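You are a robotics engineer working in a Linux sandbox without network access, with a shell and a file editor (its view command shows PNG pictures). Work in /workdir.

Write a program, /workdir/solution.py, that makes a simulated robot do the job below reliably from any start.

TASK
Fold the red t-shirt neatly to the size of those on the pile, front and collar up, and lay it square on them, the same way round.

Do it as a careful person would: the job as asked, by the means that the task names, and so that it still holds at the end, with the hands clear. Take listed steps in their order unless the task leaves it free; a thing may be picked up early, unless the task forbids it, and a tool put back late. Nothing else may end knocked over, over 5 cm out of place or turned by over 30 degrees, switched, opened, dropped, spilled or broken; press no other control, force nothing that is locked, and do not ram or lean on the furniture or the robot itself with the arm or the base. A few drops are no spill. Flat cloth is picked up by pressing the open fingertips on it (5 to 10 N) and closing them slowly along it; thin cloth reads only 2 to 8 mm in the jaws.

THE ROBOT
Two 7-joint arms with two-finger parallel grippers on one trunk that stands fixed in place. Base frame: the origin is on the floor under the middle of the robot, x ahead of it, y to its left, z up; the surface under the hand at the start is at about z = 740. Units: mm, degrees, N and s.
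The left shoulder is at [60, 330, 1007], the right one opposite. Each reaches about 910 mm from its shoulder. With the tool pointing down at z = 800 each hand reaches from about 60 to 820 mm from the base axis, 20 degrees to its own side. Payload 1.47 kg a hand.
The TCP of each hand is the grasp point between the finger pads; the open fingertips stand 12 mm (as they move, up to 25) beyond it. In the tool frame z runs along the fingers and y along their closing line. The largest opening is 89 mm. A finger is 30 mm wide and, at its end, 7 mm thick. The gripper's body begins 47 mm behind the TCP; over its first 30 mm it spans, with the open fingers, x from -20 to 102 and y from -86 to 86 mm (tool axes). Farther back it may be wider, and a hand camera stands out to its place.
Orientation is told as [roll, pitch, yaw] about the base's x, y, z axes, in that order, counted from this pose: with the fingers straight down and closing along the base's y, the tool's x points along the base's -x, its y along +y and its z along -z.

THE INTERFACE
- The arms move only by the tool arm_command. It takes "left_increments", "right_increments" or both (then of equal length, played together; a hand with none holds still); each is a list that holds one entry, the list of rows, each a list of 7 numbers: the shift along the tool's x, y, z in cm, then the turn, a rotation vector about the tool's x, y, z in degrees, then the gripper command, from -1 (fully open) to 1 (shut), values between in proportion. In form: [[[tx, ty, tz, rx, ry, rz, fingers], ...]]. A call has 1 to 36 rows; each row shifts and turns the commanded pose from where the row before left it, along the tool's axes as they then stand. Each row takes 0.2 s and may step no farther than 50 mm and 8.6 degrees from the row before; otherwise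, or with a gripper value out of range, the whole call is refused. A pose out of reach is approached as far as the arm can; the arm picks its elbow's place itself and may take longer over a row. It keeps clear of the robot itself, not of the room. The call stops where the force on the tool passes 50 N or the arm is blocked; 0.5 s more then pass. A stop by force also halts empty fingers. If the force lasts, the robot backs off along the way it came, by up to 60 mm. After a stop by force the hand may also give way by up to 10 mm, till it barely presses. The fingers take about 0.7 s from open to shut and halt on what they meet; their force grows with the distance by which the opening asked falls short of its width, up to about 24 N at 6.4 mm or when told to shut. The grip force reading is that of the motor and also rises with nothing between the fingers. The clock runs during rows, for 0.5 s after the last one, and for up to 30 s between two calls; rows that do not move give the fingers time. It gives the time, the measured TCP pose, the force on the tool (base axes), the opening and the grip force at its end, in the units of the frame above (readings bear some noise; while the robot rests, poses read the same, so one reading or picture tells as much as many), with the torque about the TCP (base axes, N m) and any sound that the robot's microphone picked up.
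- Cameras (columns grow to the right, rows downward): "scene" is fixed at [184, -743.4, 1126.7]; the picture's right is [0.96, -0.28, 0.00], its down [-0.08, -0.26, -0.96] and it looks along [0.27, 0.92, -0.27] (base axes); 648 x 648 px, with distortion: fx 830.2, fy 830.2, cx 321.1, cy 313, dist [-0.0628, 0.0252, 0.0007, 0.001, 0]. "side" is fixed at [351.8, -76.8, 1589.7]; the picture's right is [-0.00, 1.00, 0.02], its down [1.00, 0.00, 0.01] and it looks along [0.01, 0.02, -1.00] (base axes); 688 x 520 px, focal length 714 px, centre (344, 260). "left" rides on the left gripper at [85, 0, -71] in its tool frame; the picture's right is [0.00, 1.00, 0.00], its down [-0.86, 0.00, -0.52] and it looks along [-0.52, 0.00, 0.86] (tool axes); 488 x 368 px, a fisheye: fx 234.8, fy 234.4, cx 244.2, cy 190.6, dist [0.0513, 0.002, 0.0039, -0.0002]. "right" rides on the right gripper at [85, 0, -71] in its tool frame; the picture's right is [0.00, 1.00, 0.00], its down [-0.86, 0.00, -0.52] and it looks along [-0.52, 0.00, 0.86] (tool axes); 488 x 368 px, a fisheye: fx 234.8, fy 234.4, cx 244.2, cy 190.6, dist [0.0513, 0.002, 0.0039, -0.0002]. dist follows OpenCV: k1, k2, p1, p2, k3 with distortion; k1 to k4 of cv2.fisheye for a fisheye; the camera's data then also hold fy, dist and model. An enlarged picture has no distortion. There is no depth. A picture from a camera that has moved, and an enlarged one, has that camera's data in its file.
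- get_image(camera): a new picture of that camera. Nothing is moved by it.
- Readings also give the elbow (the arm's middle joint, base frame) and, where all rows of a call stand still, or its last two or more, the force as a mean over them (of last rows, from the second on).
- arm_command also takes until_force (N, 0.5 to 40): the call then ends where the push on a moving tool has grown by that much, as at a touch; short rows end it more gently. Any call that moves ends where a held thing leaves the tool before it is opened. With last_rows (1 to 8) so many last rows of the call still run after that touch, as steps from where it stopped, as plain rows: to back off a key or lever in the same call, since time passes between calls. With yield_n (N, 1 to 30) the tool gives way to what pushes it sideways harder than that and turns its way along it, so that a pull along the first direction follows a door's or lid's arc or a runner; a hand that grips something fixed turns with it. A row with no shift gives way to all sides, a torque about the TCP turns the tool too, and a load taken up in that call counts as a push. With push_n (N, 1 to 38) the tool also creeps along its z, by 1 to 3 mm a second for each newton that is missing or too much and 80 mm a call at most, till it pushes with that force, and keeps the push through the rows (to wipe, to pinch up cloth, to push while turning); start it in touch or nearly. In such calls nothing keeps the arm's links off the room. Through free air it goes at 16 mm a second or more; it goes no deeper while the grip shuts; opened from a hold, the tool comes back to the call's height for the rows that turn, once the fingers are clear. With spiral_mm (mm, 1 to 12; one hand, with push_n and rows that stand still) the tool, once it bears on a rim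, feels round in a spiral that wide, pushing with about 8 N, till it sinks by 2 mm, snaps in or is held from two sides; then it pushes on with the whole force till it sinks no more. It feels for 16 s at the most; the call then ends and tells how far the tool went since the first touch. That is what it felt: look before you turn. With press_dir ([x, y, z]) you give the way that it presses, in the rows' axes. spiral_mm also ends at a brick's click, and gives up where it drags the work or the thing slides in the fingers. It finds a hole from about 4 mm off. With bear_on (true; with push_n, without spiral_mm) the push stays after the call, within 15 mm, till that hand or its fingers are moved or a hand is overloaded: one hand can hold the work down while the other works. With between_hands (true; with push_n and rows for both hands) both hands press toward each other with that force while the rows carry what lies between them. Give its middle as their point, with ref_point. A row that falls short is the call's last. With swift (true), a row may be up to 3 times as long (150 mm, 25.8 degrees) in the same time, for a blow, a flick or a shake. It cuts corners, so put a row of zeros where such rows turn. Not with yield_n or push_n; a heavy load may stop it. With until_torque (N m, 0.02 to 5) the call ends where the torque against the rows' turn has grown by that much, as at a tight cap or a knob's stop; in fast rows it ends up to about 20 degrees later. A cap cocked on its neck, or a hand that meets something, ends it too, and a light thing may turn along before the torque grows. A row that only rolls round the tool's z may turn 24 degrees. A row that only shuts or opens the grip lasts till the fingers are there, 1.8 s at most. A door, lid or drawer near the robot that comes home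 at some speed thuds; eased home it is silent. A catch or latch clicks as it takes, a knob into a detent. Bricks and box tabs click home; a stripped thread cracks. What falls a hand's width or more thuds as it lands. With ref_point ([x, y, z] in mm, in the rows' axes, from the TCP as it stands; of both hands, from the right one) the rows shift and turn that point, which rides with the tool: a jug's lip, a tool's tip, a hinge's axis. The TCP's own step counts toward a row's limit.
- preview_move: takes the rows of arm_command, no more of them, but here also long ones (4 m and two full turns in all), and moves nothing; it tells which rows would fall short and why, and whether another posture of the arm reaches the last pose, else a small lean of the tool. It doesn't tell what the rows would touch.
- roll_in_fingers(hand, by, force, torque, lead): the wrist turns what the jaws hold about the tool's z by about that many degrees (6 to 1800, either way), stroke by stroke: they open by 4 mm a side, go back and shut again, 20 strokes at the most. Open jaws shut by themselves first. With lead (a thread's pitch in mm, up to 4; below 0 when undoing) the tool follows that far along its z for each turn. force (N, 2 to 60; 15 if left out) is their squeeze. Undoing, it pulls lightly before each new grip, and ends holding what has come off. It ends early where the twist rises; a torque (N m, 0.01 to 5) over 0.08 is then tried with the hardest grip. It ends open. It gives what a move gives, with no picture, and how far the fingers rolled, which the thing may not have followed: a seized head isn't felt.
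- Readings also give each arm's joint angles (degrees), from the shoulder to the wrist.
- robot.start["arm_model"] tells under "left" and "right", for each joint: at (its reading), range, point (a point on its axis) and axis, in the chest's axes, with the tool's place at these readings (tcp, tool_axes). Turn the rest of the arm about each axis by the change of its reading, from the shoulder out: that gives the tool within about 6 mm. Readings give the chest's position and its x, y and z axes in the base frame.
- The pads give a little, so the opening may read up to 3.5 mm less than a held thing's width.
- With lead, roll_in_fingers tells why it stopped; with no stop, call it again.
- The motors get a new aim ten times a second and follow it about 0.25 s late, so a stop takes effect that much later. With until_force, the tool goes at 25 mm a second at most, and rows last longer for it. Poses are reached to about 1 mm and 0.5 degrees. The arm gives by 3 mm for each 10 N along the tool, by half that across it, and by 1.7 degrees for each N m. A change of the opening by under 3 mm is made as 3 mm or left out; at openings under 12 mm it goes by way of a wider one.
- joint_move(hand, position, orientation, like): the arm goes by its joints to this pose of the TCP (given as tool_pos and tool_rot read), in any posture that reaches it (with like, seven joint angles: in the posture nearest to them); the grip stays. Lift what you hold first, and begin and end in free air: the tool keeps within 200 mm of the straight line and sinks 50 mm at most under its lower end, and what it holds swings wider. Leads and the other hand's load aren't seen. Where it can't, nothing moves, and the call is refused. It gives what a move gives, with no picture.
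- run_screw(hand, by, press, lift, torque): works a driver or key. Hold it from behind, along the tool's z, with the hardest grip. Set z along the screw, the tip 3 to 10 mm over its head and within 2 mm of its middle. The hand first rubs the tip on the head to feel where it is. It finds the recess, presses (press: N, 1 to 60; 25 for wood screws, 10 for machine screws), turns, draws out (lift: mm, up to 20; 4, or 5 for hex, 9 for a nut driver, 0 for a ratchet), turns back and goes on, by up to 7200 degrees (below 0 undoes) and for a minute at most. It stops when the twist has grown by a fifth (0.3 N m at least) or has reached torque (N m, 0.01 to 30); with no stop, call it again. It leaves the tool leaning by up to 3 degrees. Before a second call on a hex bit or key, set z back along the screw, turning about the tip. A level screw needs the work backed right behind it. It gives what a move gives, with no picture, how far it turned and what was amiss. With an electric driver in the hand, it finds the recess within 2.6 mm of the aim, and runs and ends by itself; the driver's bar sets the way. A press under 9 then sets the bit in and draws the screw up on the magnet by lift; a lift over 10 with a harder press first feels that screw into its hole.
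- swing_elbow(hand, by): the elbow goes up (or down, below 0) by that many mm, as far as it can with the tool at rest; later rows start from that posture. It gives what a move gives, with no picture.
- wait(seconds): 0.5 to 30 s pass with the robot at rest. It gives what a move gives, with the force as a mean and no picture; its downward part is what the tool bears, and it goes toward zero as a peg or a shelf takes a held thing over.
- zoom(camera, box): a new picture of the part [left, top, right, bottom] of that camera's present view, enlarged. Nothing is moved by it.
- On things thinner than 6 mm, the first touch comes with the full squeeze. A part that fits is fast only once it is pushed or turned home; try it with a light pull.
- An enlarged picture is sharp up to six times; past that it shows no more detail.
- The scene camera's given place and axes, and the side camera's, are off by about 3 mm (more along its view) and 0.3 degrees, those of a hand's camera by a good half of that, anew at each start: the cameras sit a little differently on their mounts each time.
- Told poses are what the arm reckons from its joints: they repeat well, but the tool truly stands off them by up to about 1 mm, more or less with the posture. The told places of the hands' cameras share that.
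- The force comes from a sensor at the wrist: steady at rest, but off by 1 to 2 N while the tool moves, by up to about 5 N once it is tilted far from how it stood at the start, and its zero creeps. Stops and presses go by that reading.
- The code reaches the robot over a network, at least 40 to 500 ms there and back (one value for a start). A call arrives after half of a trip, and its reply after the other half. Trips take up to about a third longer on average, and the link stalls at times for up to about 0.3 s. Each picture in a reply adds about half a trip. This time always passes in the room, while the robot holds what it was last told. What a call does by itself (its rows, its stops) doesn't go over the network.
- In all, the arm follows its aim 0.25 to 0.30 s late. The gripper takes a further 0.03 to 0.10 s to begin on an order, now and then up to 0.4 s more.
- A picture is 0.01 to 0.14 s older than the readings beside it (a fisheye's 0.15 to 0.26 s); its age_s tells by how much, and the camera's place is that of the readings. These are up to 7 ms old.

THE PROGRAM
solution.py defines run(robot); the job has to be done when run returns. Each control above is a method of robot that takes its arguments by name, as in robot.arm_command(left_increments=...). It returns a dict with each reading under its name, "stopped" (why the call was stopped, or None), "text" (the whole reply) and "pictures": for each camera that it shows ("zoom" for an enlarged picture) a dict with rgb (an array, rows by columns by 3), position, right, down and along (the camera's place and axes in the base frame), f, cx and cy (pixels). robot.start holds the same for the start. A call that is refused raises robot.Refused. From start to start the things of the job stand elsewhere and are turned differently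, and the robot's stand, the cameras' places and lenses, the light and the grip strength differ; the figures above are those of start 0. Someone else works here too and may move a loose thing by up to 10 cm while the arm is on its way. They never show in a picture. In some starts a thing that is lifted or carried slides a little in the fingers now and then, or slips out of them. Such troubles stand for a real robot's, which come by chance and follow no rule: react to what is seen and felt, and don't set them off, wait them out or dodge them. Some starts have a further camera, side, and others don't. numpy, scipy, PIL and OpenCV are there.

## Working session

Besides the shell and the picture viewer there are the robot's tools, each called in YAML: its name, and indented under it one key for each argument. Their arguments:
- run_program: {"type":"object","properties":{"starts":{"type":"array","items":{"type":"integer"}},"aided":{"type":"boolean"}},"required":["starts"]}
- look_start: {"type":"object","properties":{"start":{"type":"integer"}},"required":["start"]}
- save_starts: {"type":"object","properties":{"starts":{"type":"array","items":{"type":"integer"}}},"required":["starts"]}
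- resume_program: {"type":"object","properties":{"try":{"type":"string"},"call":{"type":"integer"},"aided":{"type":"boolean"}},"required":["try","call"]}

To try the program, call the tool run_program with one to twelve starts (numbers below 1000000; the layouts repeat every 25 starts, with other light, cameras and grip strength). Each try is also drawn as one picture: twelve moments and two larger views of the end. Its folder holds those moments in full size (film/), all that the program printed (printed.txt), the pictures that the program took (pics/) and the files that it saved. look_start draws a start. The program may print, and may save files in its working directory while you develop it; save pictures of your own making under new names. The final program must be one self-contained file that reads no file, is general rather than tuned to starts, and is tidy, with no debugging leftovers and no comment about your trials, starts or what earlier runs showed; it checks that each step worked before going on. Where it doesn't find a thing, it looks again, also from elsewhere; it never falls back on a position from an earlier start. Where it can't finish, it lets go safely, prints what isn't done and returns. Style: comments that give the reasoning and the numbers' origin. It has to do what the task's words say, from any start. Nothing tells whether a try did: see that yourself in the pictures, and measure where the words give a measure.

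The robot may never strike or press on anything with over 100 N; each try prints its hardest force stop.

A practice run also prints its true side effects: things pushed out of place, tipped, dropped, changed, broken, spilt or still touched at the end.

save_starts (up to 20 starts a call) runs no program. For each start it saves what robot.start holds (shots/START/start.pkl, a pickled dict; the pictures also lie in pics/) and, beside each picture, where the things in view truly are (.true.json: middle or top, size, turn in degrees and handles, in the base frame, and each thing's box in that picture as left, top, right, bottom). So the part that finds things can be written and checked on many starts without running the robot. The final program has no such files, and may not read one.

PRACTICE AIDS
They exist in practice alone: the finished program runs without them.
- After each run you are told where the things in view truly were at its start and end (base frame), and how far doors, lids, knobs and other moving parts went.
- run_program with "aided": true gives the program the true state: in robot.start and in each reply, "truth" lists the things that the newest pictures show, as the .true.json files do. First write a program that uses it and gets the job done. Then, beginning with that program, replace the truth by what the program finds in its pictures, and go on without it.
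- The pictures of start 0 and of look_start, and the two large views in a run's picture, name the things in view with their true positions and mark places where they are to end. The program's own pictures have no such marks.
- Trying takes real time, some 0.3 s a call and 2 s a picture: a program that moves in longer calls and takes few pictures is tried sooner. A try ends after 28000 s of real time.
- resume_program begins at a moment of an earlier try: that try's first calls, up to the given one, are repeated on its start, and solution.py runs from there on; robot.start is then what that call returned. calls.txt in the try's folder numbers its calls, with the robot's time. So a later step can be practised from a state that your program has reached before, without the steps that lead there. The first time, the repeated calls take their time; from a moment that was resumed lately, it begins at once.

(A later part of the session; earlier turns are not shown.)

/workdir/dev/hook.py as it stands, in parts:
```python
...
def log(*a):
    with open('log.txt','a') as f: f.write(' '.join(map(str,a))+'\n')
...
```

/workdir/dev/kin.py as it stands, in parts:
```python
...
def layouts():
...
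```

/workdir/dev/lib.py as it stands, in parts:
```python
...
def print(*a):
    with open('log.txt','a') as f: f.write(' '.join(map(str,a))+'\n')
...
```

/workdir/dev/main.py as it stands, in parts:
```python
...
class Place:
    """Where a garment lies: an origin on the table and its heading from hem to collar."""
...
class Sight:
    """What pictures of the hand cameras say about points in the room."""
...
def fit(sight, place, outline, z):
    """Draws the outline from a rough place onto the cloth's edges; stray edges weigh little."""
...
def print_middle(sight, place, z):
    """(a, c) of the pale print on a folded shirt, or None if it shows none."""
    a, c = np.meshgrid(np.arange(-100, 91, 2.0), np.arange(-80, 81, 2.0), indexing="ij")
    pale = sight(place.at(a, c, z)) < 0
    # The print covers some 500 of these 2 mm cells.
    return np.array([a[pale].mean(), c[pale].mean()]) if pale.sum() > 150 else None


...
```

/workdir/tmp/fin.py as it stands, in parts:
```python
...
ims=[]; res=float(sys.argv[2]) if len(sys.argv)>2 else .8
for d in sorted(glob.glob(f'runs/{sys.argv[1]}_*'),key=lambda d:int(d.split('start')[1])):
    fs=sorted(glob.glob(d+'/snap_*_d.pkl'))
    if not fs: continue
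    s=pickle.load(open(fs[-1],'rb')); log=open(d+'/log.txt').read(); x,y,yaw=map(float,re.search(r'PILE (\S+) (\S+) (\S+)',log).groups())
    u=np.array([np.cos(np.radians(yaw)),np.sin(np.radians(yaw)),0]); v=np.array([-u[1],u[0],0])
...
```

View /workdir/tmp/s.png

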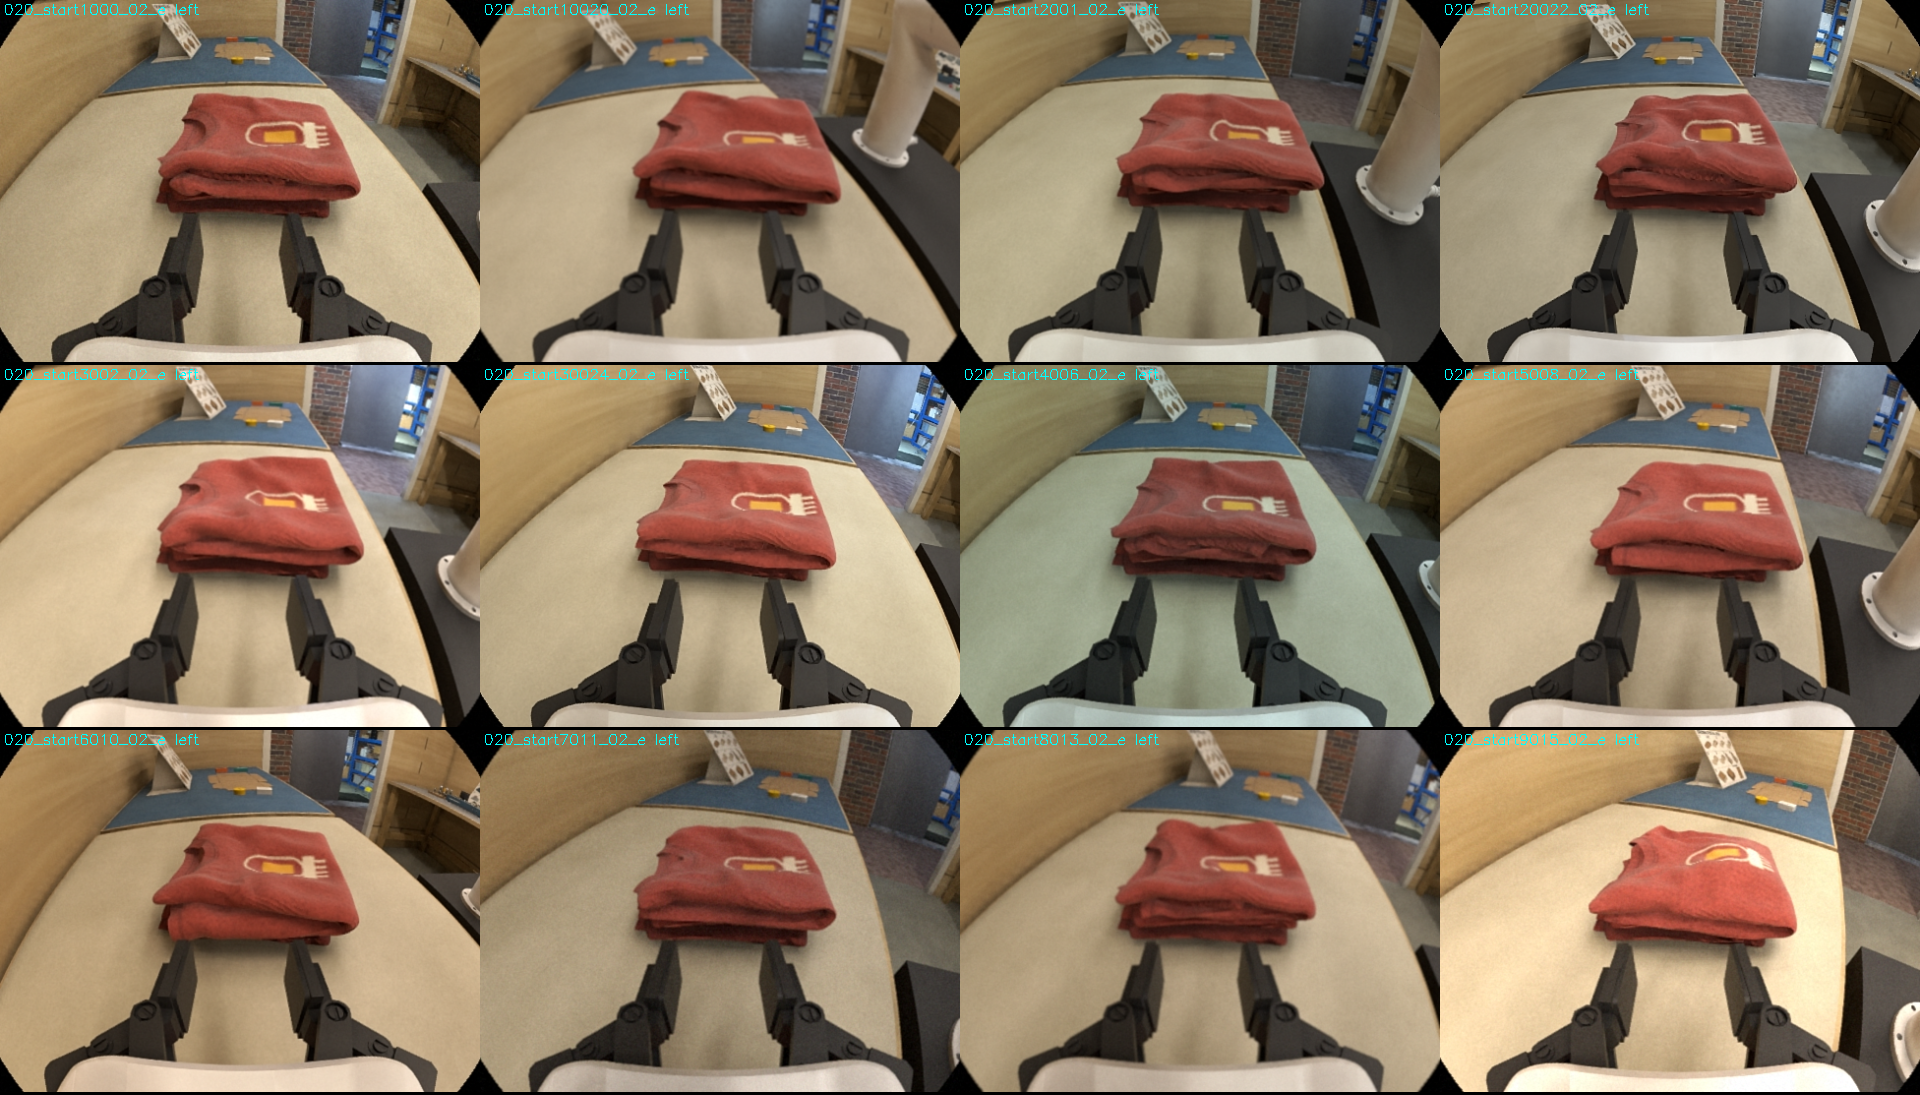

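View /workdir/runs/020_start6010/film.png

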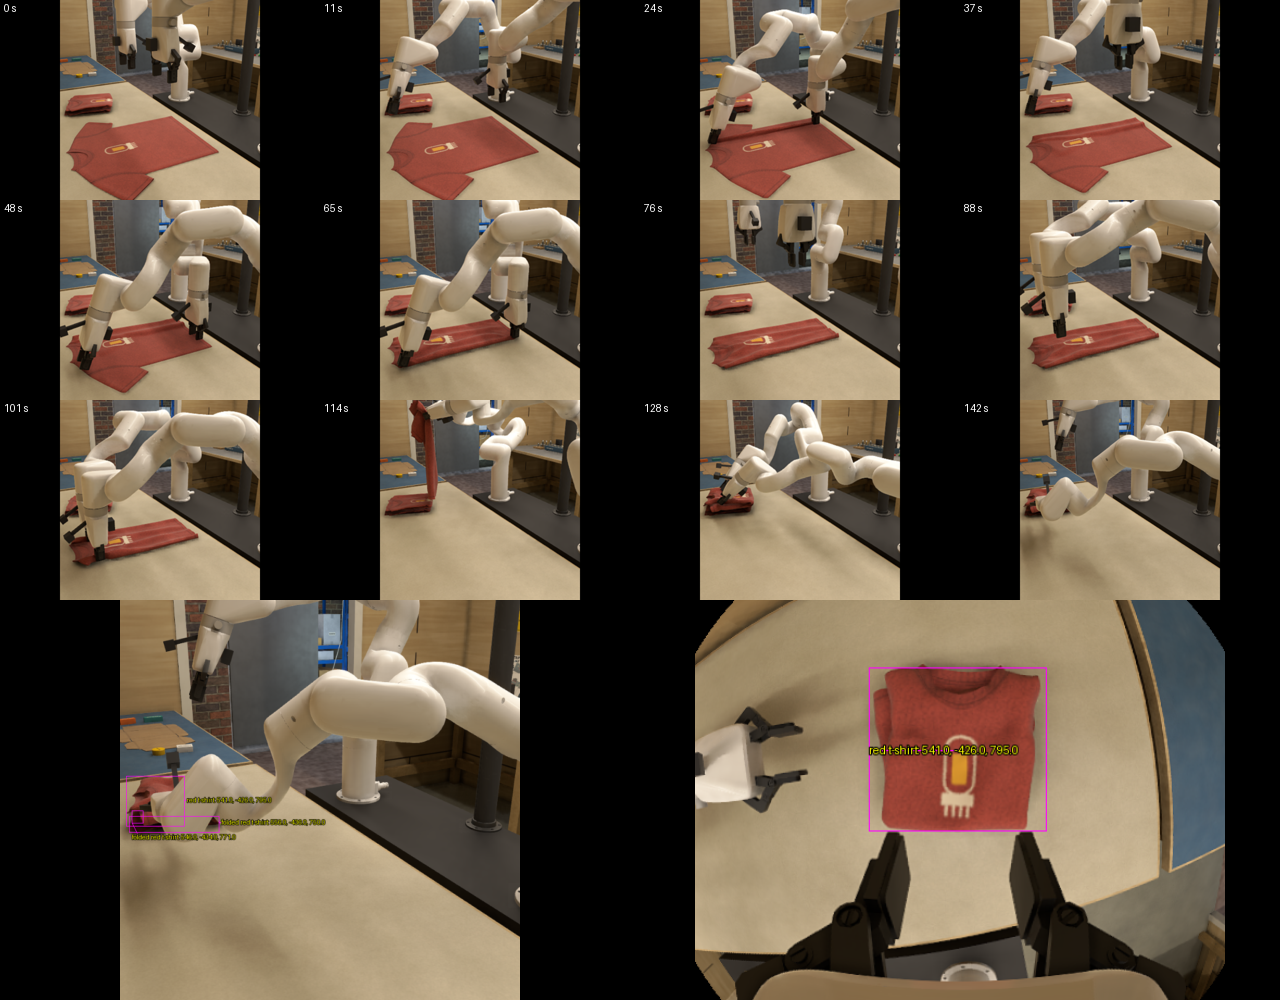

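```bash
cd /workdir && cat > tmp/w3.py <<'EOF'
import sys,glob,re
# w3.py RUN : hold widths, half span and tension from the strip's pinch on
for d in sorted(glob.glob(f'runs/{sys.argv[1]}_*'),key=lambda d:int(d.split('start')[1])):
    L=open(d+'/log.txt').read().split('\n'); k=[i for i,l in enumerate(L) if l.startswith('STRIP')]
    if not k: print(d,'no strip'); continue
    out=[]; n=sum('push' in l and float(re.findall(r'w=([\d.]+)',l)[0])<15 for l in L)
    for l in L[k[-1]-1:]:
        if 'arm_c' not in l: continue
        w=list(map(float,re.findall(r'w=([\d.]+)',l))); F=[eval(x) for x in re.findall(r'F=(\[.*?\])',l)]; p=[eval(x) for x in re.findall(r'\| (\[.*?\])',l)]
        if w[0]>20: break
        out.append(f"{w[0]}/{w[1]} T{(F[1][1]-F[0][1])/2:.0f}"+(f" h{((p[0][0]-p[1][0])**2+(p[0][1]-p[1][1])**2)**.5/2:.0f}" if not out else ''))
    print(d[9:].ljust(12),n,' | '.join(out),L[0][8:].replace("'",'')[:90])
EOF
python tmp/w3.py 020; ls runs/020_start6010/film
```

```text
start1000    3 7.6/6.8 T6 h79 | 6.8/6.0 T-0 | 6.8/6.0 T-0 | 6.8/6.0 T-0 | 6.8/6.0 T-0 | 6.8/6.0 T4 | 6.8/6.0 T4 {STRIP_HALF: 84, STRIP_OPENING: 44}
start2001    3 7.0/7.0 T6 h80 | 6.4/6.4 T-0 | 6.4/6.4 T-0 | 6.4/6.4 T-0 | 6.4/6.4 T3 | 6.4/6.1 T3 {STRIP_HALF: 84, STRIP_OPENING: 44}
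start3002    3 8.0/8.4 T7 h77 | 7.2/6.8 T0 | 7.2/6.8 T0 | 7.2/6.8 T0 | 7.2/6.8 T4 | 7.2/6.8 T5 {STRIP_HALF: 81, STRIP_OPENING: 50}
start4006    3 6.8/7.2 T6 h80 | 6.0/6.4 T0 | 6.0/6.4 T0 | 6.0/6.4 T0 | 6.0/6.4 T3 | 5.2/6.4 T3 {STRIP_HALF: 84, STRIP_OPENING: 44}
start5008    3 7.2/6.4 T5 h80 | 6.4/6.1 T0 | 6.4/6.1 T1 | 6.4/6.1 T1 | 6.4/6.1 T4 | 6.4/6.1 T4 {STRIP_HALF: 84, STRIP_OPENING: 44}
start6010    3 7.3/7.3 T7 h74 | 6.3/6.3 T-2 | 6.3/6.3 T-2 | 6.3/6.3 T-2 | 6.3/6.3 T-2 | 6.3/6.9 T5 | 6.3/7.3 T7 {STRIP_HALF: 81, STRIP_OPENING: 50}
start7011    3 6.7/7.7 T6 h77 | 6.1/6.1 T0 | 6.1/6.1 T1 | 6.1/6.1 T1 | 5.1/5.1 T4 | 5.1/5.1 T5 {STRIP_HALF: 84, STRIP_OPENING: 44}
start8013    3 6.0/7.2 T5 h78 | 5.2/6.0 T-1 | 5.2/6.0 T-0 | 5.2/6.0 T-1 | 5.2/6.0 T-1 | 5.2/5.2 T4 | 5.2/5.2 T4 {STRIP_HALF: 84, STRIP_OPENING: 44}
start9015    3 7.6/7.3 T7 h75 | 6.5/2.4 T2 | 6.5/2.4 T2 | 6.5/2.4 T2 | 6.5/2.4 T2 | 5.9/2.4 T2 {STRIP_HALF: 81, STRIP_OPENING: 50}
start10020   3 7.2/6.4 T5 h81 | 6.8/4.4 T-2 | 6.4/4.4 T-1 | 6.4/4.4 T-1 | 6.8/4.4 T1 | 6.4/4.4 T1 {STRIP_HALF: 84, STRIP_OPENING: 44}
start20022   3 8.1/7.3 T7 h76 | 6.4/5.3 T-1 | 6.4/5.3 T-1 | 6.4/5.3 T-1 | 6.4/5.3 T3 | 6.4/5.3 T4 {STRIP_HALF: 81, STRIP_OPENING: 50}
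start30024   3 7.7/6.7 T6 h80 | 6.7/6.1 T0 | 6.7/6.1 T0 | 6.7/6.1 T0 | 6.7/6.1 T3 | 6.7/6.4 T4 {STRIP_HALF: 84, STRIP_OPENING: 44}
00_0s.png
01_11s.png
02_24s.png
03_37s.png
04_48s.png
05_65s.png
06_76s.png
07_88s.png
08_101s.png
09_114s.png
10_128s.png
11_142s.png
```

```bash
cd /workdir && python - <<'EOF'
import glob,json,cv2,numpy as np
for d in sorted(glob.glob('runs/020_*')):
    fs=sorted(glob.glob(d+'/pics/*_right.png'))[-2:]
    a,b=[cv2.imread(f)[20:200,130:360,1].astype('f4') for f in fs]
    w=cv2.createHanningWindow(a.shape[::-1],cv2.CV_32F)
    j=[json.load(open(f[:-3]+'json')) for f in fs]
    print(d,[f[-13:] for f in fs],np.round(cv2.phaseCorrelate(a,b,w)[0],2),[x.get('age_s') for x in j])
print(j[0])
EOF
head -50 runs/020_start30024/calls.txt | tail -16 | cut -c1-200; grep -n -B7 PILE runs/020_start30024/log.txt | cut -c1-200
```

```text
runs/020_start1000 ['080_right.png', '082_right.png'] [-0.46 -0.3 ] [0.229, 0.255]
runs/020_start10020 ['077_right.png', '079_right.png'] [-0.24 -0.07] [0.22, 0.221]
runs/020_start2001 ['081_right.png', '084_right.png'] [-0.54 -0.17] [0.24, 0.224]
runs/020_start20022 ['080_right.png', '082_right.png'] [-0.2  -0.29] [0.232, 0.223]
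runs/020_start3002 ['082_right.png', '084_right.png'] [ 0.05 -0.14] [0.182, 0.182]
runs/020_start30024 ['078_right.png', '080_right.png'] [-0.01 -0.25] [0.183, 0.187]
runs/020_start4006 ['081_right.png', '083_right.png'] [-0.28 -0.07] [0.225, 0.208]
runs/020_start5008 ['080_right.png', '082_right.png'] [ 0.15 -0.16] [0.249, 0.243]
runs/020_start6010 ['083_right.png', '085_right.png'] [0.09 0.02] [0.184, 0.164]
runs/020_start7011 ['080_right.png', '082_right.png'] [ 0.17 -0.54] [0.205, 0.19]
runs/020_start8013 ['081_right.png', '083_right.png'] [-0.12 -0.06] [0.163, 0.165]
runs/020_start9015 ['080_right.png', '082_right.png'] [-0.02 -0.44] [0.202, 0.227]
{'position': [418.2, -441.7, 1160.6], 'right': [0.4183, -0.9083, -0.0029], 'down': [-0.891, -0.411, 0.1929], 'along': [-0.1764, -0.0781, -0.9813], 'f': 234.8, 'cx': 244.2, 'cy': 190.6, 'fy': 234.4, 'dist': [0.0513, 0.002, 0.0039, -0.0002], 'model': 'fisheye', 'age_s': 0.202}
35 62.8 s get_image
36 62.9 s get_image
37 65.2 s joint_move
38 65.2 s get_image
39 67.7 s joint_move
40 67.8 s get_image
41 69.1 s joint_move
42 69.1 s get_image
43 72.4 s joint_move
44 74.6 s joint_move
45 74.7 s get_image
46 74.7 s get_image
47 77.2 s arm_command
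48 78.6 s arm_command
49 80.0 s arm_command
50 82.4 s arm_command
50-  MATCH 10 18 [98.1, 93.2]
51-  PRINT [-60.9, 6.9]
52-39 joint right  t=67.7 real=670  | [469.9, 178.2, 1099.2] w=25.6 F=[0.1, 0.0, -0.1] | [422.2, -368.6, 1063.4] w=25.0 F=[0.2, -0.2, -0.4] 
53-40 image right
54-41 joint right  t=69.1 real=674  | [470.0, 178.1, 1099.2] w=25.6 F=[0.3, -0.4, -0.1] | [443.2, -488.0, 1063.8] w=25.0 F=[0.1, 0.1, -0.3] 
55-42 image right
56-  MATCH 10 10 [100.0, 91.4]
57:PILE 507.25379824424886 -418.7593309095639 5.93429096160213 768 ([-0.3, 6.3], 1.9)
```

```bash
cd /workdir && cat > tmp/pp.py <<'EOF'
import sys,glob,json; sys.path.insert(0,'dev'); sys.path.insert(0,'tmp')
import main as M, numpy as np, cv2, kin
def load(f):
    p=json.load(open(f[:-3]+'json')); p['rgb']=cv2.imread(f)[:,:,::-1]; return p
if __name__=='__main__':
  L=kin.layouts()
  for d in sorted(glob.glob('runs/020_*')):
    t=L[int(d.split('start')[1])%25][1][0]; T=M.Place(t['centre'],t['yaw']+90)
    ps=[load(f) for f in sorted(glob.glob(d+'/pics/*_right.png'))]
    ps=[p for p in ps if p['position'][1]<-200 and p['position'][2]>1150 and p['position'][2]<1175][-5:]
    out=[]
    for p in ps[:3]:
        S=M.Sight([p]); q=M.fit(S,T,M.FOLDED,775); dd=q.origin-T.origin
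        out.append((np.round(M.print_middle(S,T,777),1).tolist(),np.round([dd@T.ahead[:2],dd@T.left[:2],q.heading-T.heading],1).tolist()))
    print(d[9:],*out)
EOF
python tmp/pp.py
```

```text
start1000 ([-61.4, 10.0], [-1.1, 8.3, 0.3]) ([-60.9, 7.0], [0.8, 0.2, 0.1]) ([-61.8, 5.5], [1.4, -1.4, -0.1])
start10020 ([-61.5, 5.5], [-0.6, 1.0, 0.5]) ([-60.2, 5.3], [1.8, 0.1, 0.6]) ([-60.1, 6.6], [2.4, 0.3, 0.6])
start2001 ([-60.1, 8.1], [0.7, 3.3, 1.3]) ([-60.0, 8.3], [0.3, 2.5, 0.6]) ([-60.2, 8.0], [-0.1, 1.4, 0.4])
start20022 ([-61.1, 4.3], [0.0, 4.3, 0.7]) ([-60.7, 6.6], [-2.7, 0.5, 0.0]) ([-61.4, 7.3], [-2.4, -0.5, -0.2])
start3002 ([-62.5, 12.3], [-2.3, 6.6, 0.3]) ([-61.9, 9.5], [-0.0, 3.3, 0.3]) ([-62.2, 9.8], [0.6, 2.0, 0.2])
start30024 ([-61.7, 9.6], [-3.9, 4.3, 1.0]) ([-61.1, 13.0], [-0.1, 7.5, 0.4]) ([-61.5, 9.0], [-0.1, 2.7, 0.3])
start4006 ([-62.5, 5.1], [-3.3, 1.2, 1.3]) ([-61.9, 6.8], [-1.3, 1.8, 1.2]) ([-62.9, 6.4], [-1.6, 0.2, 1.2])
start5008 ([-60.5, 8.5], [1.0, 3.2, 1.2]) ([-60.6, 8.4], [-0.9, 2.6, 0.4]) ([-61.1, 7.1], [-0.6, -0.0, 0.1])
start6010 ([-62.6, 9.2], [-5.5, 4.1, 1.9]) ([-61.5, 5.1], [3.2, 0.8, 1.1]) ([-61.3, 6.3], [3.1, -0.0, 1.1])
start7011 ([-62.4, 4.1], [0.1, 7.7, 0.3]) ([-61.5, 5.3], [-0.5, 0.3, 0.6]) ([-61.7, 5.9], [-0.5, -0.7, 0.5])
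start8013 ([-62.3, 12.3], [-1.4, 8.1, 0.9]) ([-61.4, 7.3], [1.4, 1.9, 0.5]) ([-61.5, 6.8], [1.4, 0.3, 0.4])
start9015 ([-61.8, 5.4], [1.8, 2.5, 0.2]) ([-60.6, 6.7], [-1.7, 1.0, 0.7]) ([-61.5, 7.4], [-1.6, -0.2, 0.3])
```

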